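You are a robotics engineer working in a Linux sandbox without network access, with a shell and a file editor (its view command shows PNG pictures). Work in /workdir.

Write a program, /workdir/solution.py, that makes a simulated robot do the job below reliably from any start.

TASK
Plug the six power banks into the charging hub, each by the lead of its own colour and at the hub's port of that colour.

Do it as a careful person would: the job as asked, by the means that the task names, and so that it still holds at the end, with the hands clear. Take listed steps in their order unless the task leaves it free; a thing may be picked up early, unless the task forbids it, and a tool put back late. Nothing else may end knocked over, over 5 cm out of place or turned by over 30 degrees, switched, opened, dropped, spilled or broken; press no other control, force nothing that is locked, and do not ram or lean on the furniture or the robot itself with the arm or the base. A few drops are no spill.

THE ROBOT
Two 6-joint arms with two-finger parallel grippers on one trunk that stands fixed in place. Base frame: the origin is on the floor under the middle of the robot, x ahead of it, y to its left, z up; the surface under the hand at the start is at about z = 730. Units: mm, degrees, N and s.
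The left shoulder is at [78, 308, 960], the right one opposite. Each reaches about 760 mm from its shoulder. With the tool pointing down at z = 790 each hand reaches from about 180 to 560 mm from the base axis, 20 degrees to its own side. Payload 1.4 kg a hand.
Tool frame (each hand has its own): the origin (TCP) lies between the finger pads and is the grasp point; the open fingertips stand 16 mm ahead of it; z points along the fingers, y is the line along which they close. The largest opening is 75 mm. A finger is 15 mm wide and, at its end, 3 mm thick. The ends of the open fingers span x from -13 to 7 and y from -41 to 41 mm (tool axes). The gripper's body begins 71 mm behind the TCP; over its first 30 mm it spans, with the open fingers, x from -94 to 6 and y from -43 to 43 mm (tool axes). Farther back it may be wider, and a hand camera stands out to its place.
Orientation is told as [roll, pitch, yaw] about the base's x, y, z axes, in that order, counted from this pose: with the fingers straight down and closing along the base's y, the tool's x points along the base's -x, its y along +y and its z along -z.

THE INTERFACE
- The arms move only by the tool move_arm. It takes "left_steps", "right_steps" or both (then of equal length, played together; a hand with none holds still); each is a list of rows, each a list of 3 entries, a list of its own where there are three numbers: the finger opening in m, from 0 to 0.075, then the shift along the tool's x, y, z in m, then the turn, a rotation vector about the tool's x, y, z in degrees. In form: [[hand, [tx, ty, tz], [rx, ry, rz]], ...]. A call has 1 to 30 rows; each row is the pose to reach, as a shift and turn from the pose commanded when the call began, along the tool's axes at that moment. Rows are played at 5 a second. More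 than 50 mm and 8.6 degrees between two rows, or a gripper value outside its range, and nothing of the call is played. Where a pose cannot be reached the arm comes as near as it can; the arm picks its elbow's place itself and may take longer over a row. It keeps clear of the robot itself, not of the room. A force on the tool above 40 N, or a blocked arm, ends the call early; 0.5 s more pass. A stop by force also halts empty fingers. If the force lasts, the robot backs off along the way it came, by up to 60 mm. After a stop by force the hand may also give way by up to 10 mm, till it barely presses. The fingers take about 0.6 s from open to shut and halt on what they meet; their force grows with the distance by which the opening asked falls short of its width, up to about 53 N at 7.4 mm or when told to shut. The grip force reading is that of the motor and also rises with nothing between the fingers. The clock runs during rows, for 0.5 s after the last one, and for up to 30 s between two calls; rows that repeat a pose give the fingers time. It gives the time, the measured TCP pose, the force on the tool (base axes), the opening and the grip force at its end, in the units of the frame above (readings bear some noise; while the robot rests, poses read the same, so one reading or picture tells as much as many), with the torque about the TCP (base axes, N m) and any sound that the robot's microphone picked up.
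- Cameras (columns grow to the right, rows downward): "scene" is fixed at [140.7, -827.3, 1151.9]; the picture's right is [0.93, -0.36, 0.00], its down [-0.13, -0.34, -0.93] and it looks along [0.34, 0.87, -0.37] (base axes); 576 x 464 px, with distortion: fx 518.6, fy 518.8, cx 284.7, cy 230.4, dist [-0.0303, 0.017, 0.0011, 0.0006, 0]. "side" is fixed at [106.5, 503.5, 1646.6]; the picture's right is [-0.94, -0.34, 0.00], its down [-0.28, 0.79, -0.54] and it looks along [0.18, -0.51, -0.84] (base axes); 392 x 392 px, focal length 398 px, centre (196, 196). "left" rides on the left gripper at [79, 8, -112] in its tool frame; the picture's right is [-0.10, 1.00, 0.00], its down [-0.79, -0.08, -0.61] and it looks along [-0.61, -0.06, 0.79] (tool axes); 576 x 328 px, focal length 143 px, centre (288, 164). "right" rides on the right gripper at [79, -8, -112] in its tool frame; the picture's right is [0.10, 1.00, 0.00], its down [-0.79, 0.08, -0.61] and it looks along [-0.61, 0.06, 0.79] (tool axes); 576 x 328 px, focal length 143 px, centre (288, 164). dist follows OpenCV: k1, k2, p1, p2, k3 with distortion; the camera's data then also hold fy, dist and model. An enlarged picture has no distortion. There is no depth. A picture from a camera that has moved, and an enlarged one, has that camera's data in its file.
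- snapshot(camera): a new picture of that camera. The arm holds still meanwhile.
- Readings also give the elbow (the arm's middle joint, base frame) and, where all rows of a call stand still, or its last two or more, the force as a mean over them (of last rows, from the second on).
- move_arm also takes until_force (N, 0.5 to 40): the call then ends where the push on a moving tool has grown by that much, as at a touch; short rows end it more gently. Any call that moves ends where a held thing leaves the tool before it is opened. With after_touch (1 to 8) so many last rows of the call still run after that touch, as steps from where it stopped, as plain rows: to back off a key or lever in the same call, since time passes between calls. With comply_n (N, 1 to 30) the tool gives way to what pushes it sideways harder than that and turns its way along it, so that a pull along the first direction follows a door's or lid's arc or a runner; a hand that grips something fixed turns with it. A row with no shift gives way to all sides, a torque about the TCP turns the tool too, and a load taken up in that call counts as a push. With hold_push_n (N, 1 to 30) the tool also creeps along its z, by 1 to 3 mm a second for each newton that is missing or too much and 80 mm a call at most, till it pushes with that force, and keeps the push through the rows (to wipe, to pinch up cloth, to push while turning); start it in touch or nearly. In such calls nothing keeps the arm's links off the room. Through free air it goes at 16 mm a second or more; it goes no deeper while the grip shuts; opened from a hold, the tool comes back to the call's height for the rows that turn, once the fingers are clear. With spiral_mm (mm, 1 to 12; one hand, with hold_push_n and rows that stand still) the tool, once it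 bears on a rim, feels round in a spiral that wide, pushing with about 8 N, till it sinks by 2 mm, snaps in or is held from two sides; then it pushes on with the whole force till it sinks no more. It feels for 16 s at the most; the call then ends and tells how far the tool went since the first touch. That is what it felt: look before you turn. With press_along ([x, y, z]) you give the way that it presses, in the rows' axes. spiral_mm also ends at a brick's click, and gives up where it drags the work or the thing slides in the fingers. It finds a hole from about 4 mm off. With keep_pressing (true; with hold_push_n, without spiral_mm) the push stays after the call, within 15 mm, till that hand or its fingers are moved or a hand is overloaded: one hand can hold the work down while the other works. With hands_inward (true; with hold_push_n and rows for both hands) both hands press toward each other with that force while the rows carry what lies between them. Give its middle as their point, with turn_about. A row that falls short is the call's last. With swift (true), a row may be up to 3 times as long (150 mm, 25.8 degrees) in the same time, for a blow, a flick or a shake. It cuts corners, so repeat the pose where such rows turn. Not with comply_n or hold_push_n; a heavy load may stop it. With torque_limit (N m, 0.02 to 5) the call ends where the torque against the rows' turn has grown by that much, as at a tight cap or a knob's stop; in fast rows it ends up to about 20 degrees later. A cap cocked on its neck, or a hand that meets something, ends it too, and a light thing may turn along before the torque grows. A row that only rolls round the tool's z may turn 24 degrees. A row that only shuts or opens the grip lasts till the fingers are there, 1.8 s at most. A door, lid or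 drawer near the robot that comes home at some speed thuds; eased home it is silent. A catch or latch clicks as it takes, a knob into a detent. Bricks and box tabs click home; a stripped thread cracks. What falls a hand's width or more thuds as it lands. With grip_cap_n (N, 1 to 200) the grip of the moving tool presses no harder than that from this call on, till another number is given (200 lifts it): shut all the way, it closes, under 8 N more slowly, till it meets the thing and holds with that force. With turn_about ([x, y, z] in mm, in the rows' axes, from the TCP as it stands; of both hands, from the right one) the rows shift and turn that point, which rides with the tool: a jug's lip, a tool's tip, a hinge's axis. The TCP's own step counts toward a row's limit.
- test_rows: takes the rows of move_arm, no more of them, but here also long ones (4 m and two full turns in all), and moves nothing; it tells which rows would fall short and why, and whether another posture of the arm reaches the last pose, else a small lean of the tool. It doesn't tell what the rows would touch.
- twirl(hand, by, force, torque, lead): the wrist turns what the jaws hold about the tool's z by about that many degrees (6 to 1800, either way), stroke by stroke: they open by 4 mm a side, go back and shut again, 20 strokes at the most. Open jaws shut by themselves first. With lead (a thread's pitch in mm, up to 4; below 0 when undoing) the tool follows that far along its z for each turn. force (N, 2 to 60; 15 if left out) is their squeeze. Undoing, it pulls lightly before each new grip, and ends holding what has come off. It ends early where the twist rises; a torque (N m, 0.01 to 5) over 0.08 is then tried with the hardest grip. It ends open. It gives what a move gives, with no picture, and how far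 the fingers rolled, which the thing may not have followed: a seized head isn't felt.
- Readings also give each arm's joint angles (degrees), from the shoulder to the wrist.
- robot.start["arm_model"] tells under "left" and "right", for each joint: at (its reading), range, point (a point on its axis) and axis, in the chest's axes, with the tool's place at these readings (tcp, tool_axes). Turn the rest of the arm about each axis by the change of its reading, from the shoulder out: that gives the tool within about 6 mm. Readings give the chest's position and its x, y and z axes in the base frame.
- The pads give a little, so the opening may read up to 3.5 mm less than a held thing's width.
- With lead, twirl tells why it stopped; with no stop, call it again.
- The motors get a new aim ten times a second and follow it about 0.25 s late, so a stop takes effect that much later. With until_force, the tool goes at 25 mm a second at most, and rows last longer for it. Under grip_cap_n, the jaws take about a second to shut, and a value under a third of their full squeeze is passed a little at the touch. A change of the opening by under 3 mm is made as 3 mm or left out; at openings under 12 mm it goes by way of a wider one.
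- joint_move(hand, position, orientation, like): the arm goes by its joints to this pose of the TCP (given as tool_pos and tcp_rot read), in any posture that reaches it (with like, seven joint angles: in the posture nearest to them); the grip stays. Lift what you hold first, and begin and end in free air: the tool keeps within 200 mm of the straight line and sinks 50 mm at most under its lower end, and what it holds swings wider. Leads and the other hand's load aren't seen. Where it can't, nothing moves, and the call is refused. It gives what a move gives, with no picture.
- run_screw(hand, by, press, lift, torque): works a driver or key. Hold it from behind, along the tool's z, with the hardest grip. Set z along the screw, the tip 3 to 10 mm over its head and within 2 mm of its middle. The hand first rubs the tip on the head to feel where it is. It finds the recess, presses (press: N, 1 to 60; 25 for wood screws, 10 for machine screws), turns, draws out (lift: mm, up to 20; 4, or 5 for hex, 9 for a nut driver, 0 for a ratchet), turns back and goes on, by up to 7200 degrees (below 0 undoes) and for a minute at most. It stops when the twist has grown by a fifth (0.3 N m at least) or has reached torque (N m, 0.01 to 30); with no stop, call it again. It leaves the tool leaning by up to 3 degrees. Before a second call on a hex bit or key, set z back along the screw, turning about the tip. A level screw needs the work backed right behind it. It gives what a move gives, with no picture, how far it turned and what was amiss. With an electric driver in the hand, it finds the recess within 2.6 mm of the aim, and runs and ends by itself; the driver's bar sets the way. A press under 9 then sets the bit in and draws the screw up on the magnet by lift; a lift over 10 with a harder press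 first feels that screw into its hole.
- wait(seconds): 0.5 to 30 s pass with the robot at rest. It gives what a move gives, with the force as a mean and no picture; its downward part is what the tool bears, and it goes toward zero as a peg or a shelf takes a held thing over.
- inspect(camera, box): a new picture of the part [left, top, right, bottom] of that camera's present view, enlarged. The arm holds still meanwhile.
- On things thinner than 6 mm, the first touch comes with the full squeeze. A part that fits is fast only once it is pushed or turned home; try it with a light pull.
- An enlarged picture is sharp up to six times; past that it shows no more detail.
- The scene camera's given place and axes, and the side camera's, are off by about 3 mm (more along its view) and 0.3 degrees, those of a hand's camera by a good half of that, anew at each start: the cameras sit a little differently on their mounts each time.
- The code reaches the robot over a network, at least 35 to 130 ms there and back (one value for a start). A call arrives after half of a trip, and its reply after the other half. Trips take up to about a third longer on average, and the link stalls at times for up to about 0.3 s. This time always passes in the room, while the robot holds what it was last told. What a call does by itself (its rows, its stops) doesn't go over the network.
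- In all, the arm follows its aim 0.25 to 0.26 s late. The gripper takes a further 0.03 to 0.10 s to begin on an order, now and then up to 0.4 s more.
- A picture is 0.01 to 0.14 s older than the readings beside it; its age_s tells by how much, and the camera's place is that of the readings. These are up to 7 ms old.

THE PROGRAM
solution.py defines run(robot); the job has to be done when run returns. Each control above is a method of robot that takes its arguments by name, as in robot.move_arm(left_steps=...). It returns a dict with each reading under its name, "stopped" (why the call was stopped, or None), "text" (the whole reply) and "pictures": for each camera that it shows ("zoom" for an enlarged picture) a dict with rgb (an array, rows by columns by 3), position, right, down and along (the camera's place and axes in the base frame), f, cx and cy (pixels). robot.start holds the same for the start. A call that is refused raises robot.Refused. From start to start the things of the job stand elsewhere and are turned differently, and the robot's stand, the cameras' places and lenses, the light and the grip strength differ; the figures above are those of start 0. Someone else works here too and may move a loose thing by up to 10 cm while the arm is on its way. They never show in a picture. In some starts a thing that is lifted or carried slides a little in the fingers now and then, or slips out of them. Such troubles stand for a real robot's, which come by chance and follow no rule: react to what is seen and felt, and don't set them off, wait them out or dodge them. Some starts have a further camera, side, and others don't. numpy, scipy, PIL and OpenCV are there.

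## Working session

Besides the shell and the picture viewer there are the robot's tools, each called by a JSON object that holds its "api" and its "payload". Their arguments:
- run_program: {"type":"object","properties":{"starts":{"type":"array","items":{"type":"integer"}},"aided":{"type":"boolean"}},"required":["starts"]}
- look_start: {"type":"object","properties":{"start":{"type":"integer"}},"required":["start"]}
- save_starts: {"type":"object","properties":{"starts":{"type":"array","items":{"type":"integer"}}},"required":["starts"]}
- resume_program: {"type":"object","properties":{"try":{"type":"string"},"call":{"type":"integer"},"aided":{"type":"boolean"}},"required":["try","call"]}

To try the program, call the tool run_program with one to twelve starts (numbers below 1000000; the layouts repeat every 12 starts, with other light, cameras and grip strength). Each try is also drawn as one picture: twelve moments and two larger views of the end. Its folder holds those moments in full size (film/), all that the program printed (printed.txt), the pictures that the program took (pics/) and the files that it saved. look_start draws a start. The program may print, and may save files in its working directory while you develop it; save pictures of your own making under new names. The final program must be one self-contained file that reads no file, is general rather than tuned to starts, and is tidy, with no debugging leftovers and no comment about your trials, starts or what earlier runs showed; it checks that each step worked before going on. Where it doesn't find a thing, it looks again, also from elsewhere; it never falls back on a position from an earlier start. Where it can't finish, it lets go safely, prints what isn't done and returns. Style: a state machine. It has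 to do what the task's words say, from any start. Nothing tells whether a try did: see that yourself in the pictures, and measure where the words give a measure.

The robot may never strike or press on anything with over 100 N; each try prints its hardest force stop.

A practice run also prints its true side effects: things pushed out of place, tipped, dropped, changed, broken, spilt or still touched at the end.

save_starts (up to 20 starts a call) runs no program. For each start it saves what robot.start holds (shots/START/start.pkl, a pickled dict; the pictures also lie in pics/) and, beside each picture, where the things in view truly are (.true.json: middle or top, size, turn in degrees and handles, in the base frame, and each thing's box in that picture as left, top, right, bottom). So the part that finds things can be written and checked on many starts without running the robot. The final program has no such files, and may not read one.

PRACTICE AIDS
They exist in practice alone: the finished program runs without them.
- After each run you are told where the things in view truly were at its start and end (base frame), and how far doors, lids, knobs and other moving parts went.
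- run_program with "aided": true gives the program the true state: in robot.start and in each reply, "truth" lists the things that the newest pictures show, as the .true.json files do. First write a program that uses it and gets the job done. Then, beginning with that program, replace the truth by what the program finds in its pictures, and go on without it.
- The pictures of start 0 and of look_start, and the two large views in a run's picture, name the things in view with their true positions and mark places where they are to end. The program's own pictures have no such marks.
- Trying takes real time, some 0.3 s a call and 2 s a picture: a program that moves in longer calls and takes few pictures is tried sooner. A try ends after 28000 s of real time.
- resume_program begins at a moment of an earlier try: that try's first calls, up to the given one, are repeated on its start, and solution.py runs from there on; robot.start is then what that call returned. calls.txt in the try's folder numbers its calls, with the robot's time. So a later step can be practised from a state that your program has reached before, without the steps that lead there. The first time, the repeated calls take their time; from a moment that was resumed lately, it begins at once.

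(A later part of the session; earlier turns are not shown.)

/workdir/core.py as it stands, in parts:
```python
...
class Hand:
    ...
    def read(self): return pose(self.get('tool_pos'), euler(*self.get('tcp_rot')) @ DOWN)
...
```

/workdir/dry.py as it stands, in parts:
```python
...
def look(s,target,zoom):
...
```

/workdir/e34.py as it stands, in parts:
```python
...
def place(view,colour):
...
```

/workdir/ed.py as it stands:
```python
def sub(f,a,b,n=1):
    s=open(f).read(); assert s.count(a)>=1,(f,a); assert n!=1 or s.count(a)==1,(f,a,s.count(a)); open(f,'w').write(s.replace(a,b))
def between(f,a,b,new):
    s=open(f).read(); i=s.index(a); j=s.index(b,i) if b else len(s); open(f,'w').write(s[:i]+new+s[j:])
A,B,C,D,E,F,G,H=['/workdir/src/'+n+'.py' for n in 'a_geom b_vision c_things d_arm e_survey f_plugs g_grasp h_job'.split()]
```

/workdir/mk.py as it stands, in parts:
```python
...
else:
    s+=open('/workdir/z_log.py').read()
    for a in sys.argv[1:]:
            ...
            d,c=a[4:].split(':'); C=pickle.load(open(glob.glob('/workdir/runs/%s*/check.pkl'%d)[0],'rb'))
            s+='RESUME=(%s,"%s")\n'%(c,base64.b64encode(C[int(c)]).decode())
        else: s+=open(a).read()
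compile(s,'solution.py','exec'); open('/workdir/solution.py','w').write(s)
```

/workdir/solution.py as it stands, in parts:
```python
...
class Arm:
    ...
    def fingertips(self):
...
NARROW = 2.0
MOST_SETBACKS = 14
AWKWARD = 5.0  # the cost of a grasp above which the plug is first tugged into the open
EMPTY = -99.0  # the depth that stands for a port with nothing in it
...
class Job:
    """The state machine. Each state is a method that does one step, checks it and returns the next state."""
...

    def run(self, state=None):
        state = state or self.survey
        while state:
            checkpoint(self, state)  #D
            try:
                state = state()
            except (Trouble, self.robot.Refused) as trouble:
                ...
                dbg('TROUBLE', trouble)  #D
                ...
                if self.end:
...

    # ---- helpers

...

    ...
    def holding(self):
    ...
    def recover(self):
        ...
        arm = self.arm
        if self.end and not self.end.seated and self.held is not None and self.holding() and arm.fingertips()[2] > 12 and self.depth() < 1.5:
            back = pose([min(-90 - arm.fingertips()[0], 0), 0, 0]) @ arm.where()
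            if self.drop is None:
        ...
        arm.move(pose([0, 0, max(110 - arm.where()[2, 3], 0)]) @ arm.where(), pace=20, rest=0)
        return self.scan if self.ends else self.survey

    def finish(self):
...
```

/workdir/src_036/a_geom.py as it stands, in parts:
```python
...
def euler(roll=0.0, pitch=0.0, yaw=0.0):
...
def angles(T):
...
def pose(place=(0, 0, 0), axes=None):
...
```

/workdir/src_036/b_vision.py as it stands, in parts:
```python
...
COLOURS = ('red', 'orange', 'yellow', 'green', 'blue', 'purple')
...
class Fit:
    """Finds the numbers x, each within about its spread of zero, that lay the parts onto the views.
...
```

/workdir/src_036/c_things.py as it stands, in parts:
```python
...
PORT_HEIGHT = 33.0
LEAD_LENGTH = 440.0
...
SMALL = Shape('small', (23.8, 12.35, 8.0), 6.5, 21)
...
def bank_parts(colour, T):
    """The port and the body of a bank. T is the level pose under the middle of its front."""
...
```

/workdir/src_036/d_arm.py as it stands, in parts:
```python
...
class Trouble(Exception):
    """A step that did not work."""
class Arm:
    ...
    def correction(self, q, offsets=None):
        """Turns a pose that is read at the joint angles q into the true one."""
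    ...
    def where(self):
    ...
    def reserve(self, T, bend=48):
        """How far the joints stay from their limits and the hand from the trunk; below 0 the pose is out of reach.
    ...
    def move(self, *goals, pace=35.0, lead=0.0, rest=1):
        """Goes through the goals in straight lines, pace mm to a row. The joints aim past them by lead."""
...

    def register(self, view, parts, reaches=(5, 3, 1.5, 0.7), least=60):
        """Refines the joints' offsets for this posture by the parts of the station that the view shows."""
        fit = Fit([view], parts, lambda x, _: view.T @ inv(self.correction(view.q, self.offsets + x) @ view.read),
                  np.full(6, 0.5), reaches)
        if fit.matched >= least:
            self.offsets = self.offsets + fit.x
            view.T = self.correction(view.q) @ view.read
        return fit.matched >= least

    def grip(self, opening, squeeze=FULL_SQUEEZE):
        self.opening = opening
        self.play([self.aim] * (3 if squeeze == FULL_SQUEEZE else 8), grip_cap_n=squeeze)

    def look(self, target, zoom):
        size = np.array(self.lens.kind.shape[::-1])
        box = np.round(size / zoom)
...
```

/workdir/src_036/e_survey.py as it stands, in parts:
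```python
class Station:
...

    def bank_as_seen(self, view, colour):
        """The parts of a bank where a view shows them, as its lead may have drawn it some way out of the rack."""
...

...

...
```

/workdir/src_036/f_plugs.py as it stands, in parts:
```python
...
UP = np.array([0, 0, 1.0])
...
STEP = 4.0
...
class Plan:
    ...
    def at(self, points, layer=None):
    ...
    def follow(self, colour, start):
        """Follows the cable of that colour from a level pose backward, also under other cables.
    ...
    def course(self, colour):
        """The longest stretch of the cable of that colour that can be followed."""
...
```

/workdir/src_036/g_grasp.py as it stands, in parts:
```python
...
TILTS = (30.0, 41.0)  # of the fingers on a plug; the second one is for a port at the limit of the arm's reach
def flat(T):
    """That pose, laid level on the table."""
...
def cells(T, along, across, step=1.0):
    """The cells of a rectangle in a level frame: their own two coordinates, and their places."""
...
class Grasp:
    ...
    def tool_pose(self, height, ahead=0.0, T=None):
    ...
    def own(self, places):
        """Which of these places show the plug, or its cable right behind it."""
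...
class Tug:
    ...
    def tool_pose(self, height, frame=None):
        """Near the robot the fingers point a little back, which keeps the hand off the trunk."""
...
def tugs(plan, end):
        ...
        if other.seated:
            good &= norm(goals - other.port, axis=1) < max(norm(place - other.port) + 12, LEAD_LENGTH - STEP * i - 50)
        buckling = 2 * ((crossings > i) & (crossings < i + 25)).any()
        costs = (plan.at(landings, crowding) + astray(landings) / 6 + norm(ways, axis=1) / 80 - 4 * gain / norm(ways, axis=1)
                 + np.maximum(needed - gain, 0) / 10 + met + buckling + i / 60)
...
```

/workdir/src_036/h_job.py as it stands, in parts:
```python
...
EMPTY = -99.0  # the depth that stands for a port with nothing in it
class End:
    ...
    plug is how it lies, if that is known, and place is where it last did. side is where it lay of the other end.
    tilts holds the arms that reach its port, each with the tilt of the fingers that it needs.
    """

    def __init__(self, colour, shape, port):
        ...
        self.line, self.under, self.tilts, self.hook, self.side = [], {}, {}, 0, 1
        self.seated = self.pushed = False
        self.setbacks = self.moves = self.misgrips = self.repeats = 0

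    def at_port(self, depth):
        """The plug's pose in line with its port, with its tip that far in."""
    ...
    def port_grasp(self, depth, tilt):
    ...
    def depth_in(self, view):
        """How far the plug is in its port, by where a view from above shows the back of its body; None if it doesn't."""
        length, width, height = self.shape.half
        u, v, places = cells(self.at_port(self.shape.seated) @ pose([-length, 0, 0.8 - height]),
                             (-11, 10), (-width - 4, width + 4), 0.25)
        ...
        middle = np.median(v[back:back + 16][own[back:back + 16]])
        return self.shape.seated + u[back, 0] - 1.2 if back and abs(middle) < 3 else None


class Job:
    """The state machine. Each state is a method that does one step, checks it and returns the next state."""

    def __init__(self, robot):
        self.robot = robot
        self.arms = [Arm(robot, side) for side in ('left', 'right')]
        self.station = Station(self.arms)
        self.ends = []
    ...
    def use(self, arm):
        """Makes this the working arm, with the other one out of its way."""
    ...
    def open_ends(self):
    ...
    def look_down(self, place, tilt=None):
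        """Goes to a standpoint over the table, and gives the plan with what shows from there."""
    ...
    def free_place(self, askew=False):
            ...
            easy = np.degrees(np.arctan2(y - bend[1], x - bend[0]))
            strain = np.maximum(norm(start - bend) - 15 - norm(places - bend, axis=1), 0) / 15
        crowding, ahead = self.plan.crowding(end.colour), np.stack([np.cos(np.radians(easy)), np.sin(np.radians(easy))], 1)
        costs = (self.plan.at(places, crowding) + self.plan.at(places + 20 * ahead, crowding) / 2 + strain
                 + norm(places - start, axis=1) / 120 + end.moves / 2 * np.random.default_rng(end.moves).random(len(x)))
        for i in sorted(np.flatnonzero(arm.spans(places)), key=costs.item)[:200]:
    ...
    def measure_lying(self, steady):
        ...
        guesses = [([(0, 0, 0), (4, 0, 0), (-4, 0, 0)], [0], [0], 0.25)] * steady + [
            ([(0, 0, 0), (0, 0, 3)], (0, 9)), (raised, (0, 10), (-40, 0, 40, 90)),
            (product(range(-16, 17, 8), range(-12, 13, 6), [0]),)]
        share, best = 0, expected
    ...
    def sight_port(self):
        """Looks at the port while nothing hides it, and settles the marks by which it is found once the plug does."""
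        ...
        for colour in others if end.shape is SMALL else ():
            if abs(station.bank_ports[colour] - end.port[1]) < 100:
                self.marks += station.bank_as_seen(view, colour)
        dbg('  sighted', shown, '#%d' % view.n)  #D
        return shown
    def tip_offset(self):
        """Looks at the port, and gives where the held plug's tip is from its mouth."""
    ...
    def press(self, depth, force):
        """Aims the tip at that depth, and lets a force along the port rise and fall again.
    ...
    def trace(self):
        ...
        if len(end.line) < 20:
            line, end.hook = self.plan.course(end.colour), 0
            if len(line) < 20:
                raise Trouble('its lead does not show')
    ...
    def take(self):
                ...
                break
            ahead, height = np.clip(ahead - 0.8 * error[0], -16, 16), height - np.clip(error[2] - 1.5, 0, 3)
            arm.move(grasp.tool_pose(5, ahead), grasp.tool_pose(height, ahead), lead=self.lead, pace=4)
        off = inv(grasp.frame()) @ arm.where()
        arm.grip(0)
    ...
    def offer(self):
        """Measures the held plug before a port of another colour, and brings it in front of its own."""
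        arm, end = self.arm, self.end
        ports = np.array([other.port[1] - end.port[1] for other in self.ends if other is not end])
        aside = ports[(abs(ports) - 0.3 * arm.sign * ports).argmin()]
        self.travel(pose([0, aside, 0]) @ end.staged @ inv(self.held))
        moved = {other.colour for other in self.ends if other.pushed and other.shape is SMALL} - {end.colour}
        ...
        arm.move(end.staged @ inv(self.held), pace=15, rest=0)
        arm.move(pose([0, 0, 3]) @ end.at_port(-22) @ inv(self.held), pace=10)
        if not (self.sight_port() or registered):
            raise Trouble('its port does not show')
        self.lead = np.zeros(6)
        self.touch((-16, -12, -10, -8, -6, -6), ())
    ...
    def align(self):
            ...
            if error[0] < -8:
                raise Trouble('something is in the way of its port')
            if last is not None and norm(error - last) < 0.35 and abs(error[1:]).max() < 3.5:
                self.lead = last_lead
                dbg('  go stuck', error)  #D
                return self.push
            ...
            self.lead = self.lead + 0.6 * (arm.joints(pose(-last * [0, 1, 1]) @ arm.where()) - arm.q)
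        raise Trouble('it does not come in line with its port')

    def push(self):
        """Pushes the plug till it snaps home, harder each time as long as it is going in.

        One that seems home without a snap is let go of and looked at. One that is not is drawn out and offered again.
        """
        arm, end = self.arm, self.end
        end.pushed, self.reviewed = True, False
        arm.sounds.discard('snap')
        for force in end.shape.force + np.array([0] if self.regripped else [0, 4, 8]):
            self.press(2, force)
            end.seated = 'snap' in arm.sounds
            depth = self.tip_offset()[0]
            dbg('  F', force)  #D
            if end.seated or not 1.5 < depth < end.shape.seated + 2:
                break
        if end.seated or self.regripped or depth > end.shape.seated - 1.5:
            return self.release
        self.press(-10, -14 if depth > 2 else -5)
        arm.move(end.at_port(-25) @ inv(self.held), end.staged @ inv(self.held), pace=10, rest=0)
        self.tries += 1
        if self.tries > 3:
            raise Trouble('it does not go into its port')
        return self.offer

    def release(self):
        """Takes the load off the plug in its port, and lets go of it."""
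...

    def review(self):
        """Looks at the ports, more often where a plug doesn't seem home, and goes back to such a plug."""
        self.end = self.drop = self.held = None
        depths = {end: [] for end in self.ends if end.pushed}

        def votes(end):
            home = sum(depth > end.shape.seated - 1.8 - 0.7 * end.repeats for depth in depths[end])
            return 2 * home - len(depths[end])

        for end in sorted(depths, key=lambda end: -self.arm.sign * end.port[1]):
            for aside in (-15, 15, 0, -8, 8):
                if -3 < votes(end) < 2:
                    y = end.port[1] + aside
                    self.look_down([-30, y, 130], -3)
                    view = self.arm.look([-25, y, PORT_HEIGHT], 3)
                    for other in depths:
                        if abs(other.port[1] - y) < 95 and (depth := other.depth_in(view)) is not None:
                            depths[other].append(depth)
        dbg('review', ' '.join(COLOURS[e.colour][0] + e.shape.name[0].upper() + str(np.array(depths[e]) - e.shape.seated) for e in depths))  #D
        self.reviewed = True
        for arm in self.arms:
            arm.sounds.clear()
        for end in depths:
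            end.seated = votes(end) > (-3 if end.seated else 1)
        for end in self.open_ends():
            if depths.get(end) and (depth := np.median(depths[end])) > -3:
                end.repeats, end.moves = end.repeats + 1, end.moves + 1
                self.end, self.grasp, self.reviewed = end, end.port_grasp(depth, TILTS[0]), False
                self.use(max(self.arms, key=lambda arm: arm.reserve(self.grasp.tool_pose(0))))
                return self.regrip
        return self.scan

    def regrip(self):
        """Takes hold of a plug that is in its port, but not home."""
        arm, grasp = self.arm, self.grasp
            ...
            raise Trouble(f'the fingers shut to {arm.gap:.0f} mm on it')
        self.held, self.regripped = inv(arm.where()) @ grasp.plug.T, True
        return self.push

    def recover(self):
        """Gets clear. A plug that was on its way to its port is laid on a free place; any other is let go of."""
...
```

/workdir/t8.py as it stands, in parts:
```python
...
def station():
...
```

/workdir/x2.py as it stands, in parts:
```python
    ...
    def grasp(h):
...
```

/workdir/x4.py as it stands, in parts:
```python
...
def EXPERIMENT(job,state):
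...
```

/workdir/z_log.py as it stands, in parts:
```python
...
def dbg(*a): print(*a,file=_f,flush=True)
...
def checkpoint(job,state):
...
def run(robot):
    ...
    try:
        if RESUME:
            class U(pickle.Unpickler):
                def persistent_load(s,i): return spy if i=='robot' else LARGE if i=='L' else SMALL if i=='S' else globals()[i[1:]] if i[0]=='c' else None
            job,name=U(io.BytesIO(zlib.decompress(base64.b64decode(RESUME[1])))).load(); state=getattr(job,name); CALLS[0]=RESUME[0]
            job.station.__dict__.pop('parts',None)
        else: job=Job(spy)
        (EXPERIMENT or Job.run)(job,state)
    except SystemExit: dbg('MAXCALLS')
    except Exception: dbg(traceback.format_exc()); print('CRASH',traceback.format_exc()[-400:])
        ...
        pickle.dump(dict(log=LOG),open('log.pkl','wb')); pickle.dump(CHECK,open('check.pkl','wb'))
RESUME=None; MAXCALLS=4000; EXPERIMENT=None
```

```bash
cd /workdir && cat > ed38.py <<'E'
from ed import *
# registration: a wider try
between(D,'    def register(self','    def grip(self','''    def register(self, view, parts, reaches=(5, 3, 1.5, 0.7), least=60):
        """Refines the joints' offsets for this posture by the parts of the station that the view shows.

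        If too little of their outlines is found, it is sought twice as far off.
        """
        for wider in (), (2 * reaches[0],):
            fit = Fit([view], parts, lambda x, _: view.T @ inv(self.correction(view.q, self.offsets + x) @ view.read),
                      np.full(6, 0.5), wider + reaches)
            if fit.matched >= least:
                self.offsets = self.offsets + fit.x
                view.T = self.correction(view.q) @ view.read
                return True
        return False

''')
# banks
between(E,'    def bank_as_seen(self',None,'''    def bank_place(self, view, colour):
        """The level pose of a bank in a view, or None. Its lead may have drawn it some way out of the rack."""
        found = []
        for out in range(0, 51, 5):
            start = pose([-out, self.bank_ports[colour], 0])

            def slid(x, _=None):
                return start @ pose(x[:3], euler(yaw=x[3])) @ inv(start)

            fit = Fit([view], bank_parts(colour, start), slid, [3, 1.5, 0.7, 1], (3, 1.5, 0.7, 0.7))
            found.append((fit.matched - out / 3, slid(fit.x) @ start))
        matched, T = max(found, key=lambda each: each[0])
        dbg('  bank', COLOURS[colour], T[:3, 3], angles(T)[2].round(1), int(matched))  #D
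        return T if matched >= 15 else None

    def drawn_out(self, views, colour):
        """How far these views show a bank drawn out of its rack; 0 if it is home."""
        out = np.median([-T[0, 3] for view in views if (T := self.bank_place(view, colour)) is not None] or [0])
        return out if out > 5 else 0.0
''')
sub(H,'''            if abs(station.bank_ports[colour] - end.port[1]) < 100:
                self.marks += station.bank_as_seen(view, colour)
''','''            if abs(station.bank_ports[colour] - end.port[1]) < 100 and (T := station.bank_place(view, colour)) is not None:
                self.marks += bank_parts(colour, T)
''')
sub(H,'''    tilts holds the arms that reach its port, each with the tilt of the fingers that it needs.
''','''    tilts holds the arms that reach its port, each with the tilt of the fingers that it needs.
    views are the latest ones of its port from above, and out is how far they show its bank drawn out of the rack.
''')
sub(H,'''        self.seated = self.pushed = False
''','''        self.views, self.out = [], 0.0
        self.seated = self.pushed = False
''')
sub(H,'cells(self.at_port(self.shape.seated) @ pose([-length, 0, 0.8 - height]),','cells(self.at_port(self.shape.seated - self.out) @ pose([-length, 0, 0.8 - height]),')
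sub(H,'''if back and abs(middle) < 3 else None

''','''if back and abs(middle) < 3 else None

    def depths(self):
        return [depth for view in self.views if (depth := self.depth_in(view)) is not None]

    def votes(self):
        """How many more of its views show the plug home than show it short of that."""
        return sum(1 if depth > self.shape.seated - 1.8 - 0.7 * self.repeats else -1 for depth in self.depths())

''')
between(H,'    def review(self','    def regrip(self','''    def review(self):
        """Looks at the ports, more often where a plug doesn't seem home, and goes back to such a plug."""
        self.end = self.drop = self.held = None
        ends = sorted((end for end in self.ends if end.pushed), key=lambda end: -self.arm.sign * end.port[1])
        for end in ends:
            end.views, end.out = [], 0.0
        for end in ends:
            for y in end.port[1] + np.array([-15, 15, 0, -8, 8]):
                if -3 < end.votes() < 2:
                    self.look_down([-30, y, 130], -3)
                    view = self.arm.look([-25, y, PORT_HEIGHT], 3)
                    for other in ends:
                        other.views += [view] * bool(abs(other.port[1] - y) < 95)
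            if end.shape is SMALL and end.votes() < 2:
                end.out = self.station.drawn_out(end.views, end.colour)
        dbg('review', ' '.join(COLOURS[e.colour][0] + e.shape.name[0].upper() + str(np.array(e.depths()) - e.shape.seated) + 'OUT%d' % e.out * bool(e.out) for e in ends))  #D
        self.reviewed = True
        for arm in self.arms:
            arm.sounds.clear()
        for end in ends:
            end.seated = end.votes() > (-3 if end.seated else 1)
        for end in ends:
            amiss = end.out and end.repeats < 2 if end.seated else end in self.open_ends()
            if amiss and (depth := np.median(end.depths() or [EMPTY])) > -3:
                end.repeats, end.moves = end.repeats + 1, end.moves + 1
                self.end, self.grasp, self.reviewed = end, end.port_grasp(depth - end.out, TILTS[0]), False
                self.use(max(self.arms, key=lambda arm: arm.reserve(self.grasp.tool_pose(0))))
                return self.regrip
        return self.scan

''')
sub(H,'"""Takes hold of a plug that is in its port, but not home."""','"""Takes hold of a plug that is in its port but not home, and slides its bank back if that has come out."""')
sub(H,'''        self.held, self.regripped = inv(arm.where()) @ grasp.plug.T, True
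''','''        self.held, self.regripped = inv(arm.where()) @ grasp.plug.T, True
        if self.end.out:
            arm.move(pose([self.end.out, 0, 0]) @ grasp.tool_pose(0), lead=self.lead, pace=5)
''')
# push and withdraw
between(H,'    def push(self','    def release(self','''    def push(self):
        """Pushes the plug till it snaps home. One that is far in without a snap is let go of and looked at."""
        arm, end = self.arm, self.end
        end.pushed, self.reviewed = True, False
        arm.sounds.discard('snap')
        self.press(2, end.shape.force)
        end.seated = 'snap' in arm.sounds
        depth = self.tip_offset()[0]
        dbg('  F', end.shape.force)  #D
        if end.seated or self.regripped or depth > end.shape.seated - 2.5:
            return self.release
        self.press(-10, -14 if depth > 2 else -5)
        return self.withdraw

    def withdraw(self):
        """Takes the plug back from its port, to offer it again."""
        self.arm.move(self.end.at_port(-25) @ inv(self.held), self.end.staged @ inv(self.held), pace=10, rest=0)
        self.tries += 1
        if self.tries > 3:
            raise Trouble('it does not go into its port')
        return self.offer

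''')
sub(H,'''        """Measures the held plug before a port of another colour, and brings it in front of its own."""
''','''        """Measures the held plug before a port of another colour, and brings it in front of its own.

        An earlier push may have drawn its bank out of the rack. So it then comes in level, which slides that back.
        """
''')
sub(H,'''        arm.move(pose([0, 0, 3]) @ end.at_port(-22) @ inv(self.held), pace=10)
        if not (self.sight_port() or registered):
            raise Trouble('its port does not show')
''','''        depths = (-58, 0, 0, -22) if end.pushed and end.shape is SMALL else (-22,)
        arm.move(*[pose(3 * UP) @ end.at_port(depth) @ inv(self.held) for depth in depths], pace=10)
        if not (self.sight_port() or registered):
            return self.withdraw
''')
sub(H,'''                raise Trouble('something is in the way of its port')
''','''                raise Trouble('something is in the way of its port')
            if abs(error[1:]).max() > 8:
                break
''')
sub(H,'''        raise Trouble('it does not come in line with its port')
''','''        return self.withdraw
''')
# take
sub(H,'''            ahead, height = np.clip(ahead - 0.8 * error[0], -16, 16), height - np.clip(error[2] - 1.5, 0, 3)
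            arm.move(grasp.tool_pose(5, ahead), grasp.tool_pose(height, ahead), lead=self.lead, pace=4)
''','''            clear = grasp.tool_pose(5 + attempt, ahead)
            ahead, height = np.clip(ahead - 0.8 * error[0], -14, 14), height - np.clip(error[2] - 1.5, 0, 3)
            arm.move(clear, grasp.tool_pose(5 + attempt, ahead), grasp.tool_pose(height, ahead), lead=self.lead, pace=4)
''')
sub(H,'''(raised, (0, 10), (-40, 0, 40, 90)),
''','''(raised, (0, 10), (-40, 0, 40, 90)), (raised, [-24]),
''')
# free place: not on its own other end
sub(H,'''            strain = np.maximum(norm(start - bend) - 15 - norm(places - bend, axis=1), 0) / 15
''','''            strain = np.maximum(norm(start - bend) - 15 - norm(places - bend, axis=1), 0) / 15
            if end.partner.plug:
                strain += np.maximum(35 - KDTree(np.linspace(end.partner.place[:2], bend)).query(places)[0], 0) / 6
''')
# trace from the other plug
sub(H,'''            line, end.hook = self.plan.course(end.colour), 0
''','''            line, end.hook = self.plan.follow(end.colour, flat(other.plug.T)) if other.plug and not other.seated else [], 0
            line = line if len(line) > 70 else self.plan.course(end.colour)
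''')
# tugs: not across its own plugged half
sub(G,'''max(norm(place - other.port) + 12, LEAD_LENGTH - STEP * i - 50)
''','''max(norm(place - other.port) + 12, LEAD_LENGTH - STEP * i - 50)
            good &= KDTree(line[max(i + 20, 70):]).query(np.linspace(place, goals, 30))[0].min(0) > 15
''')
E
python ed38.py && python -c "
from scipy.spatial import KDTree; import numpy as np
print(KDTree(np.zeros((0,3))).query(np.zeros((2,2,3)))[0])" && python dry.py | tail -3; cat dry.py
```

```text
[[inf inf]
 [inf inf]]
{'scan': 15, 'choose': 14, 'study': 10, 'T: it is not where it was seen': 1, 'recover': 12, 'trace': 12, 'pinch': 12, 'T: its cable is not where it w': 9, 'hover': 1, 'descend': 1, 'take': 1, 'lift': 1, 'pull': 2, 'T: its cable slipped out of th': 2}
# dry run of the state machine on logged pictures, to catch exceptions
import dev,collections,traceback
from dev import *
L=logof('023_start3'); seen=collections.Counter()
dev.LOG=L; dev.dbg=(lambda *a:print(*a)) if len(sys.argv)>1 else (lambda *a:None); dev.mark=lambda *a:''
class Stop(Exception): pass
def cp(job,state):
    seen[state.__name__]+=1
    if sum(seen.values())>N[0]: raise Stop
dev.checkpoint=cp
def play(s,aims,may_stall=False,**k):
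    s.aim=s.read=aims[-1]; s.q=s.chain.solve(s.read,s.q)[0]; s.sounds.add('snap')
    s.gap=s.opening or (2 if J.tug and J.end and NOW[0] else J.grasp.width-1 if J.grasp else 0)
NOW=[0]
def look(s,target,zoom):
    cam=(s.where()@s.mount)[:3,3]
    i=min(POOL,key=lambda i:norm(L[i]['T'][:3,3]-cam)+30*abs(L[i]['f']/143-zoom)); v=view_of(L[i]); v.n=i; return v
Arm.play=play; Arm.can_go=lambda s,*g:bool(s.rows(g)); Arm.look=look; Arm.register=lambda *a,**k:True
_p=Job.pinch
def pinch(s):
    NOW[0]=1
    try: return _p(s)
    finally: NOW[0]=0
Job.pinch=pinch
import builtins; dev.print=lambda *a:seen.update(['T:'+a[0].split(':')[-1][:28]])
for POOL,seated,n in ((range(8,22),'',25),(range(144,151),'brpy',40),(range(192,198),'brpyo',25)):
    r=Fake(3); r.Refused=KeyError; J=Job(r); N=[sum(seen.values())+n]
    for a in J.arms: a.station=L[20]['station']
    J.arm=J.arms[1]
    for port,c,b in zip(HUB_PORTS,(3,4,0,5,2,1),(220,-175,265,-265,175,-220)):
        p=End(c,LARGE,port),End(c,SMALL,b); p[0].partner,p[1].partner=p[::-1]; J.ends+=p
        for e in p: e.seated=COLOURS[c][0] in seated
    J.station.hub_colours=[3,4,0,5,2,1]; J.station.bank_ports=dict(zip((0,3,2,4,1,5),BANK_PORTS))
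    for e,a,t in product(J.ends,J.arms,TILTS[::-1]):
        if a.reserve(e.port_grasp(8,t).tool_pose(0),bend=38)>=0: e.tilts[a]=t
    J.reviewed=len(seated)<5
    try: J.run(J.scan)
    except Stop: pass
    except Exception: traceback.print_exc()
print(dict(seen))
```

```bash
cd /workdir && grep -a "> review" runs/037_start13/out.txt; python - <<'E'
s=open('mk.py').read()
s=s.replace("""s+='RESUME=(%s,"%s")\\n'%(c,base64.b64encode(C[int(c)]).decode())""","""t=float(open(glob.glob('/workdir/runs/%s*/calls.txt'%d)[0]).read().split('\\n')[int(c)-1].split()[1])
            s+='RESUMES[%s]=(%s,"%s")\\n'%(t,c,base64.b64encode(C[int(c)]).decode())""")
open('mk.py','w').write(s)
s=open('z_log.py').read()
s=s.replace("        if RESUME:\n","        if RESUMES:\n            RESUME=RESUMES[min(RESUMES,key=lambda t:abs(t-robot.start['t']))]\n").replace("RESUME=None;","RESUMES={};")
s=s.replace("            job.station.__dict__.pop('parts',None)\n","            for e in job.ends: e.views,e.out=[],0.0\n            if MORE: globals()['MAXCALLS']=CALLS[0]+MORE\n")
s+="MORE=0\n"
open('z_log.py','w').write(s)
E
echo "MORE=110" > xm.py; C=$(grep -a "> review" runs/037_start13/out.txt | head -1 | sed 's/.*@\([0-9]*\).*/\1/'); echo $C; python mk.py res=037_start13:$C res=036_start23:404 res=036_start15:60 xm.py; tail -c 300 solution.py | cut -c1-100; grep -a "^RESUMES\[" solution.py | cut -c1-40
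```

```text
> review  @718 898s
> review  @773 939s
718
T6594r8++NTXrn7xY9td/cW3NvXX/uwPv/BP3/ihn3r7c9v5rp5+/N2/++4fuL6ta3h5cm2919N7Z7fqlvm+5fuzfEN+8Ct//qW3
MORE=110
RESUMES[898.4]=(718,"eAHsnXVAFE8fxo9ULAx
RESUMES[551.2]=(404,"eAHsnQVYU10Yx0fa3V2
RESUMES[68.4]=(60,"eAHsnQVYFE0Yx48SFTuxW
```

{"api": "resume_program", "payload": {"try": "036_start15", "call": 60}}

```text
start 15: the program ran to its end; ended at 211 s after 111 calls; force stops 0; side effects: loan yellow large is still touched; picture: runs/038_start15/film.png
truly, at the start (base frame, mm): orange lead middle [291.0, 216.0, 732.0]; orange large plug middle [412.0, 243.0, 734.0], turned -67.0 degrees; orange small plug middle [395.0, 283.0, 734.0], turned -67.0 degrees; red lead middle [358.0, 222.0, 734.0]; red large plug middle [483.0, 196.0, 734.0], turned -129.0 degrees; red small plug middle [455.0, 162.0, 734.0], turned -129.0 degrees; blue lead middle [380.0, 39.0, 732.0]; blue large plug middle [504.0, 32.0, 734.0], turned -83.0 degrees; blue small plug middle [498.0, 76.0, 734.0], turned -83.0 degrees; yellow lead middle [373.0, -65.0, 732.0]; yellow large plug middle [486.0, -12.0, 734.0], turned -75.0 degrees; yellow small plug middle [497.0, -55.0, 734.0], turned -75.0 degrees; purple lead middle [313.0, -164.0, 734.0]; purple large plug middle [440.0, -161.0, 735.0], turned -77.0 degrees; purple small plug middle [422.0, -108.0, 734.0], turned -81.0 degrees; green lead middle [353.0, -189.0, 733.0]
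truly, at the end (base frame, mm): orange lead middle [291.0, 216.0, 732.0]; orange large plug middle [412.0, 243.0, 734.0], turned -67.0 degrees; orange small plug middle [395.0, 283.0, 734.0], turned -67.0 degrees; red lead middle [358.0, 222.0, 734.0]; red large plug middle [483.0, 196.0, 734.0], turned -129.0 degrees; red small plug middle [455.0, 162.0, 734.0], turned -129.0 degrees; blue lead middle [380.0, 40.0, 732.0]; blue large plug middle [503.0, 32.0, 734.0], turned -84.0 degrees; blue small plug middle [498.0, 76.0, 734.0], turned -83.0 degrees; yellow lead middle [413.0, 66.0, 749.0]; yellow large plug middle [484.0, -55.0, 770.0], turned -89.0 degrees; yellow small plug middle [517.0, 175.0, 764.0], turned -90.0 degrees; purple lead middle [313.0, -164.0, 734.0]; purple large plug middle [440.0, -161.0, 735.0], turned -77.0 degrees; purple small plug middle [422.0, -108.0, 734.0], turned -81.0 degrees; green lead middle [353.0, -189.0, 733.0]
yellow small plug: it is not where it was seen
```

{"api": "resume_program", "payload": {"try": "036_start23", "call": 404}}

```text
start 23: the program ran to its end; ended at 689 s after 111 calls; force stops 0; side effects: none; picture: runs/039_start23/film.png
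truly, at the start (base frame, mm): orange lead middle [303.0, 241.0, 733.0]; orange large plug middle [430.0, 239.0, 735.0], turned -84.0 degrees; orange small plug middle [418.0, 274.0, 734.0], turned -88.0 degrees; red lead middle [346.0, 214.0, 733.0]; red large plug middle [464.0, 187.0, 734.0], turned -118.0 degrees; red small plug middle [450.0, 144.0, 734.0], turned -114.0 degrees; blue lead middle [335.0, 51.0, 733.0]; blue large plug middle [455.0, 54.0, 734.0], turned -73.0 degrees; blue small plug middle [452.0, 101.0, 734.0], turned -79.0 degrees; yellow lead middle [296.0, -5.0, 733.0]; yellow large plug middle [419.0, -32.0, 734.0], turned -108.0 degrees; yellow small plug middle [401.0, -63.0, 734.0], turned -105.0 degrees; purple lead middle [354.0, -189.0, 732.0]; purple large plug middle [473.0, -155.0, 734.0], turned -64.0 degrees; purple small plug middle [454.0, -116.0, 734.0], turned -64.0 degrees; green lead middle [349.0, -286.0, 732.0]
truly, at the end (base frame, mm): orange lead middle [410.0, -154.0, 749.0]; orange large plug middle [517.0, -90.0, 764.0], turned -89.0 degrees; orange small plug middle [518.0, -220.0, 764.0], turned -91.0 degrees; red lead middle [433.0, 141.0, 748.0]; red large plug middle [517.0, 18.0, 764.0], turned -91.0 degrees; red small plug middle [517.0, 265.0, 764.0], turned -89.0 degrees; blue lead middle [429.0, -60.0, 748.0]; blue large plug middle [517.0, 54.0, 764.0], turned -90.0 degrees; blue small plug middle [517.0, -175.0, 764.0], turned -91.0 degrees; yellow lead middle [291.0, -81.0, 732.0]; yellow large plug middle [400.0, -29.0, 734.0], turned -64.0 degrees; yellow small plug middle [409.0, -43.0, 734.0], turned -74.0 degrees; purple lead middle [435.0, -141.0, 746.0]; purple large plug middle [517.0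, -18.0, 764.0], turned -90.0 degrees; purple small plug middle [518.0, -264.0, 764.0], turned -91.0 degrees; green lead middle [348.0, -286.0, 732.0]
```

{"api": "resume_program", "payload": {"try": "037_start13", "call": 718}}

```text
start 13: the program ran to its end; ended at 982 s after 111 calls; force stops 0; side effects: none; picture: runs/040_start13/film.png
truly, at the start (base frame, mm): orange lead middle [297.0, 267.0, 733.0]; orange large plug middle [414.0, 303.0, 734.0], turned -70.0 degrees; orange small plug middle [397.0, 340.0, 734.0], turned -62.0 degrees; red lead middle [343.0, 228.0, 733.0]; red large plug middle [471.0, 245.0, 734.0], turned -92.0 degrees; red small plug middle [458.0, 201.0, 734.0], turned -86.0 degrees; blue lead middle [347.0, 136.0, 732.0]; blue large plug middle [455.0, 75.0, 734.0], turned -109.0 degrees; blue small plug middle [469.0, 117.0, 734.0], turned -109.0 degrees; yellow lead middle [372.0, 26.0, 732.0]; yellow large plug middle [495.0, 11.0, 734.0], turned -107.0 degrees; yellow small plug middle [482.0, -31.0, 734.0], turned -107.0 degrees; purple lead middle [321.0, -157.0, 732.0]; purple large plug middle [444.0, -140.0, 734.0], turned -72.0 degrees; purple small plug middle [430.0, -98.0, 734.0], turned -72.0 degrees; green lead middle [270.0, -236.0, 732.0]
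truly, at the end (base frame, mm): orange lead middle [413.0, -101.0, 747.0]; orange large plug middle [518.0, -40.0, 764.0], turned -90.0 degrees; orange small plug middle [518.0, -170.0, 764.0], turned -90.0 degrees; red lead middle [428.0, 202.0, 745.0]; red large plug middle [517.0, 68.0, 764.0], turned -91.0 degrees; red small plug middle [518.0, 315.0, 764.0], turned -89.0 degrees; blue lead middle [428.0, -11.0, 744.0]; blue large plug middle [517.0, 104.0, 764.0], turned -90.0 degrees; blue small plug middle [518.0, -124.0, 764.0], turned -90.0 degrees; yellow lead middle [430.0, 105.0, 746.0]; yellow large plug middle [518.0, -4.0, 764.0], turned -90.0 degrees; yellow small plug middle [516.0, 225.0, 764.0], turned -89.0 degrees; purple lead middle [435.0, -91.0, 749.0]; purple large plug middle [517.0, 32.0, 764.0], turned -90.0 degrees; purple small plug middle [518.0, -214.0, 764.0], turned -91.0 degrees; green lead middle [408.0, 202.0, 747.0]
```

```bash
cd /workdir; python e20.py 038 | cut -c1-200; head -30 runs/039_start23/out.txt | cut -c1-160; cut -c1-400 runs/040_start13/out.txt | grep -av "bank\|^ *$"
```

```text
== 38_start15

@64 yS lost#3 T:it is not where it was seen
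ypbrgo
@87 yS lost#13
@90 yS trace HOIST R src(-96,-30) at(-272,-55) to(-310,-20) c1.8 h222 y-4>0#19 p3.1
@118 yS (-73,-21,4) t1.58#23 L firm ly2x0.89#26 g11.2 go2 !snap F21>7.2
@152 yL (-88,6,-57) t1.30#36 L firm ly2x0.84#39 g14.8
MAXCALLS
real 133s cpu 11s calls 171 sim 211
> offer  @404 0s
  held 0.76 [-1.1 -0.3 0.9] [1.3 -0.3 0.3] gap 11.3 seat [-2.2 0.6 3.2 -0.1 -2.5 3.4] #1
  bank blue [0.7 -174.2 0.3] -0.5 22
  bank purple [0.5 -264.6 0.0] 0.1 25
  sighted True #2
  tip [-1.9 1.1 2.4] #4 
  held 0.59 [-0.1 -0.0 -0.1] [0.9 -1.1 -0.1] gap 11.3 seat [-0.1 0.7 2.1 0.8 -3.6 3.3] #1
  tip [-0.3 0.7 1.6] #5 
  tip [0.3 0.9 1.5] #6 
  tip [0.3 0.9 1.3] #7 
  go stuck [0.3 0.9 1.3]
   ! 576.2 None snap
  tip [6.1 1.8 1.2] #8 
  F 21
> scan  @425 580s
choose ryg gL(-73,-223,21):18.1 gS(-60,-264,21):6.5 rL(-76,186,-13):2.1 rS(-79,144,-22):0.2 yL(-133,-36,26):9.9 yS(-189,-62,-156):1.4b34
> study red large plug @441 599s
  study [-76.7 186.5 4.5] [-0.3 0.1 -13.4] 1.55 #17
  grasp left firm tilt 30 play 14 sweep 0 cost 0.0 first 0.0 snag 0 shove 0 
  lying 0.92 [-1.4 0.3 1.6] 6.0 [-0.2 0.0 -13.4] corner [6.5 1.1 49.9] #19
  err [0.7 0.2 -0.5]
  lying 0.93 [1.1 -0.2 -2.1] 4.0 [-0.2 -0.4 -12.9] corner [-1.8 0.1 1.5] #20
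  gap 14.8 [-1.7 0.1 1.5]
> offer  @455 614s
  held 0.73 [-1.3 0.0 0.8] [-0.5 -0.2 -1.9] gap 14.8 seat [0.5 0.0 -0.6 -0.5 -0.8 -1.9] #22
  sighted True #23
  tip [-0.7 1.6 -1.0] #25 
  tip [1.0 -0.0 0.9] #26 
  tip [0.8 -0.5 1.2] #27 
  tip [0.3 1.1 -0.8] #28 
> review  @718 0s
review pS[1.5 1.5 1.3] oS[0.5 0.8 1.0] bS[0.3 0.3 0.8 1.0 0.8] oL[-2.0 -2.0 -2.2 -2.2] yL[-0.4 -0.7 -0.4 -0.4] pL[0.3 0.1 0.1 0.1 -0.2 0.3] rL[-0.4 -0.4 -0.4] bL[-0.4 -0.2] gL[0.3 0.3 0.3 0.3 0.3 0.3] yS[-1.5 -1.5 -1.5 -1.2 -1.5]OUT29 gS[-0.2 -0.5 -0.5 -0.2 -0.5] rS[0.3 0.3 0.3]
  gap 14.7 [0.7 0.8 1.0]
  tip [8.6 0.2 0.2] #29 
  F 22
> review  @773 940s
review pS[1.8 1.3 1.5] oS[0.5 0.5 0.8] bS[0.0 0.3 0.5] oL[-0.7 -0.4 -0.7] yL[-1.0 -0.4] pL[-0.2 0.1 0.1 0.3] rL[-0.7 -0.4 -0.4] bL[-0.4 -0.4] gL[0.3 0.3 0.1 0.3 0.1 0.1] yS[-0.5 -1.0 -0.5 -0.5 -0.5]OUT30 gS[-0.2 -0.5 -0.5 -0.5 -0.5] rS[0.0 0.3 0.0]
  gap 11.2 [-0.0 0.0 1.2]
  tip [6.7 -0.5 -0.3] #55 
  F 21
> review  @822 978s
MAXCALLS
real 75s cpu 8s calls 829 sim 982
```

```bash
cd /workdir && cat > ed39.py <<'E'
from ed import *
between(H,'    def push(self','    def withdraw(self','''    def push(self):
        """Pushes the plug till it snaps home, and once more if it stays short of the stop.

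        One that is far in without a snap is let go of and looked at. Any other is drawn out.
        """
        arm, end = self.arm, self.end
        end.pushed, self.reviewed = True, False
        arm.sounds.discard('snap')
        for _ in range(2):
            self.press(2, end.shape.force)
            end.seated = 'snap' in arm.sounds
            depth = self.tip_offset()[0]
            dbg('  F', end.shape.force)  #D
            if not 2 < depth < end.shape.seated - 0.3:
                break
        if end.seated or self.regripped or depth > end.shape.seated - 2.5:
            return self.release
        self.press(-10, -14 if depth > 2 else -5)
        return self.withdraw

''')
between(H,'    def run(self, state=None)','    # ---- helpers','''    def run(self):
        state = self.survey
        state = self.__dict__.pop('resumed', state)  #D
        while state and self.setbacks < PATIENCE + 3:
            checkpoint(self, state)  #D
            try:
                state = state()
            except (Trouble, self.robot.Refused, IndexError, ValueError) as trouble:
                print(f'{self.end.name if self.end else state.__name__}: {trouble}')
                dbg('TROUBLE', trouble, '' if isinstance(trouble, Trouble) else traceback.format_exc())  #D
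                self.setbacks += 1
                if self.end:
                    self.end.setbacks += 1
                state = self.recover
        self.report()

    def report(self):
        missing = [end.name for end in self.ends if not end.seated]
        if not self.ends:
            print('Not done: the hub and the banks were not found, so nothing is plugged in.')
        elif missing:
            print('Not done. Not in their ports:', ', '.join(missing))
        else:
            print('All six banks are plugged into the hub.')

''')
sub(H,'''MOST_SETBACKS = 14
''','''MOST_SETBACKS = 14  # after so many with one plug, it is left as it is
PATIENCE = 60  # after so many in all, the job is
''')
sub(H,'''        if self.end and not self.end.seated and self.held is not None and self.holding() and arm.fingertips()[2] > 12 and self.depth() < 1.5:
''','''        carried = self.end and self.held is not None and not (self.end.seated or self.regripped) and self.holding()
        if carried and arm.fingertips()[2] > 12 and self.depth() < 1.5:
''')
sub(H,'''        return self.scan if self.ends else self.survey
''','''        if self.setbacks >= (PATIENCE if self.ends else 8):
            return self.finish
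        return self.scan if self.ends else self.survey
''')
s=open('z_log.py').read()
s=s.replace("        (EXPERIMENT or Job.run)(job,state)\n","        if state: job.resumed=state\n        EXPERIMENT(job,state) if EXPERIMENT else job.run()\n")
open('z_log.py','w').write(s)
s=open('dry.py').read()
s=s.replace("try: J.run(J.scan)","J.resumed=J.scan; dev.traceback=traceback\n    try: J.run()")
open('dry.py','w').write(s)
E
python ed39.py && python dry.py | tail -2; cat src/a_geom.py; python mk.py final; awk 'length>130{print FILENAME": "FNR": "length}' solution.py; wc solution.py
```

```text
{'scan': 15, 'choose': 14, 'study': 10, 'T: it is not where it was seen': 1, 'recover': 12, 'trace': 12, 'pinch': 12, 'T: its cable is not where it w': 9, 'hover': 1, 'descend': 1, 'take': 1, 'lift': 1, 'pull': 2, 'T: its cable slipped out of th': 2}
from itertools import permutations, product

import cv2
import numpy as np
from numpy.linalg import inv, norm
from scipy.optimize import least_squares
from scipy.spatial import KDTree
from scipy.spatial.transform import Rotation


def turn(vector):
    return Rotation.from_rotvec(vector, degrees=True).as_matrix()


def turn_of(T):
    return Rotation.from_matrix(T[:3, :3]).as_rotvec(degrees=True)


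def euler(roll=0.0, pitch=0.0, yaw=0.0):
    return Rotation.from_euler('xyz', [roll, pitch, yaw], degrees=True).as_matrix()


def angles(T):
    return Rotation.from_matrix(T[:3, :3]).as_euler('xyz', degrees=True)


def pose(place=(0, 0, 0), axes=None):
    T = np.eye(4)
    T[:3, 3] = place
    if axes is not None:
        T[:3, :3] = axes
    return T


def carry(T, points):
    return np.asarray(points) @ T[:3, :3].T + T[:3, 3]


def tool(place, tilt, yaw=0.0, roll=0.0):
    """A tool pose whose fingers point down, and forward by tilt degrees."""
    return pose(place, euler(roll, 0, yaw) @ euler(0, -tilt) @ np.diag([-1.0, 1.0, -1.0]))


def between(A, B, share):
    return pose(A[:3, 3] + share * (B[:3, 3] - A[:3, 3]), turn(share * turn_of(B @ inv(A))) @ A[:3, :3])


def wrap(degrees, period=360):
    return (degrees + period / 2) % period - period / 2


class Chain:
    """The kinematics of one arm, in the base frame."""
    JOINTS = [0, 1, 3, 4, 5, 6]

    def __init__(self, model, chest):
        self.zero = np.array(model['at'])[self.JOINTS]
        self.limits = np.array(model['range'])[self.JOINTS]
        self.points = carry(chest, np.array(model['point'])[self.JOINTS])
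        axes = np.array(model['axis'])[self.JOINTS] @ chest[:3, :3].T
        self.axes = axes / norm(axes, axis=1, keepdims=True)
        self.home = chest @ pose(model['tcp'], Rotation.from_matrix(np.transpose(model['tool_axes'])).as_matrix())

    def links(self, q):
        """The tool's pose, and each joint's axis and a point on it."""
        T, axes, points = np.eye(4), [], []
        for R, axis, point in zip(turn(self.axes * (q - self.zero)[:, None]), self.axes, self.points):
            axes.append(T[:3, :3] @ axis)
            points.append(carry(T, point))
            T = T @ pose(point - R @ point, R)
        return T @ self.home, np.array(axes), np.array(points)

    def forward(self, q):
        return self.links(q)[0]

    def solve(self, goal, q):
        """The joint angles near q that come closest to the goal, and by how much they miss it."""
        for _ in range(30):
            T, axes, points = self.links(q)
            error = np.r_[goal[:3, 3] - T[:3, 3], 4 * turn_of(goal @ inv(T))]
            if norm(error) < 0.005:
                break
            J = np.r_[np.radians(np.cross(axes, T[:3, 3] - points).T), 4 * axes.T]
            step = np.linalg.solve(J.T @ J + 0.02 * np.eye(6), J.T @ error)
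            q = np.clip(q + step * min(1, 20 / abs(step).max()), *self.limits.T)
        return q, norm(error)
solution.py: 471: 135
solution.py: 708: 132
solution.py: 729: 136
solution.py: 883: 131
solution.py: 1004: 135
solution.py: 1084: 138
solution.py: 1085: 134
solution.py: 1086: 136
solution.py: 1228: 134
solution.py: 1239: 131
solution.py: 1428: 145
solution.py: 1503: 134
solution.py: 1533: 135
solution.py: 1682: 157
 1833 12263 97038 solution.py
```

```bash
cd /workdir && awk 'length>125{print FNR": "$0}' solution.py
```

```text
471:         return {self.side + '_steps': [[self.opening / 1000, (step[:3, 3] / 1000).tolist(), turn_of(step).tolist()] for step in steps]}
475:         return 'fall short' not in self.robot.test_rows(**self.rows([self.chain.forward(self.joints(T)) for T in goals]))['text']
603:             kinds = cv2.remap(view.kind, view.project(face)[None].astype(np.float32), None, cv2.INTER_NEAREST, borderValue=-1)
708:             places = paths[parents, -1] + STEP * np.stack([np.cos(np.radians(headings)), np.sin(np.radians(headings)), 0 * bend], 1)
729:                 if len(others) >= 3 and (kinds == colour).sum() <= 1 and (around == (other := np.bincount(others).argmax())).sum() > 45:
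812:             T, share = self.fit(view, self.T @ pose(shift, euler(roll, pitch)), known, [4, 4, 4, 2 * freedom, 5 * freedom, 3],
842:     under = np.interp(abs(v), [half, half + 4.5, half + 5], [1, 0.1, 0]) * np.interp(u, [-4, -3, 8, 16, 17], [0, 1, 1, 0.3, 0])
883:         u, _, places = cells(flat(self.plug.T), (min(self.spot[0, 3] + self.sweep + 4, tip + 12), tip + 12), (-half - 2, half + 2))
951:         steps += [(3 + (long + 15) * share ** 0.85, pose(run * share ** 1.2 * ahead) @ goal) for share in (1, 0.7, 0.35, 0.1, 0)]
1004:         good = (gain > 25) & (abs(goals[:, :2] + [175, 0]) < [115, 310]).all(1) & ~plan.at(np.linspace(place, goals, 30), fence).any(0)
1084:         covered = np.clip((other.place[0] + np.interp(self.outward(other.place), [0, 0.3, 0.9, 1.2], [210, 160, 95, 0])) / 50 + 0.5, 0, 1)
1085:         passed = not self.seated and self.place is not None and (self.place[1] - other.place[1]) * (self.port[1] - other.place[1]) < 0
1086:         beneath = np.interp(self.under[other.colour], [0, 45, 56], [0.6, 1, 2]) if other.colour in self.under and not self.seated else 0
1106:         kinds = cv2.remap(view.masked([]), view.project(places).astype(np.float32), None, cv2.INTER_NEAREST, borderValue=UNSEEN)
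1214:         return 2 - self.can_serve(first, poses[first]) - self.can_serve(first.partner, first.partner.swung(poses[first.partner]))
1226:             poses = {each: berth @ pose(place + each.shape.half * UP) for each, place in zip((end, end.partner), hoist.plugs)}
1228:             yield from (Hoist(hoist.spot @ turned, hoist.bend, hoist.plugs, hoist.covered, cost, berth) for turned in (pose(), ABOUT))
1239:                 arm.reserve(hoist.tool_pose(70, hoist.spot @ turned)) >= 0 for arm, turned in product(self.arms, (pose(), ABOUT)))]
1260:             strain = np.clip(6 - (y - anchor[1]) * side / 12, 0, 10) + np.maximum(norm(places - anchor, axis=1) - 330, 0) / 20
1423:         """Looks over the table for the plugs that come next, and from more standpoints while none of their leads is whole."""
1428:         standpoints = [(np.clip(end.place[0] + 10, -200, -80), end.place[1], 170) for end in sought if end.place is not None and len(sought) < 3]
1444:                 if end.plug and (twin := end.partner.plug) and end.partner in sought and norm(end.place - end.partner.place) < 10:
1503:         for grasp, arm in sorted(costs, key=lambda way: costs[way] + 2 * (way[1] not in end.tilts) + 0.01 * (way[1] is not self.arm)):
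1533:             wanted = astray(tips) + self.plan.at(tips, self.plan.crowding(end.colour)) if known is None else norm(tips - known, axis=1)
1682:         if not (shown and self.holding_flat() and shift < 8 and abs(pitch) < 17 and max(abs(roll), abs(yaw)) < 8 and finger[finger[:, 2] < 50, 0].max() < 1):
```

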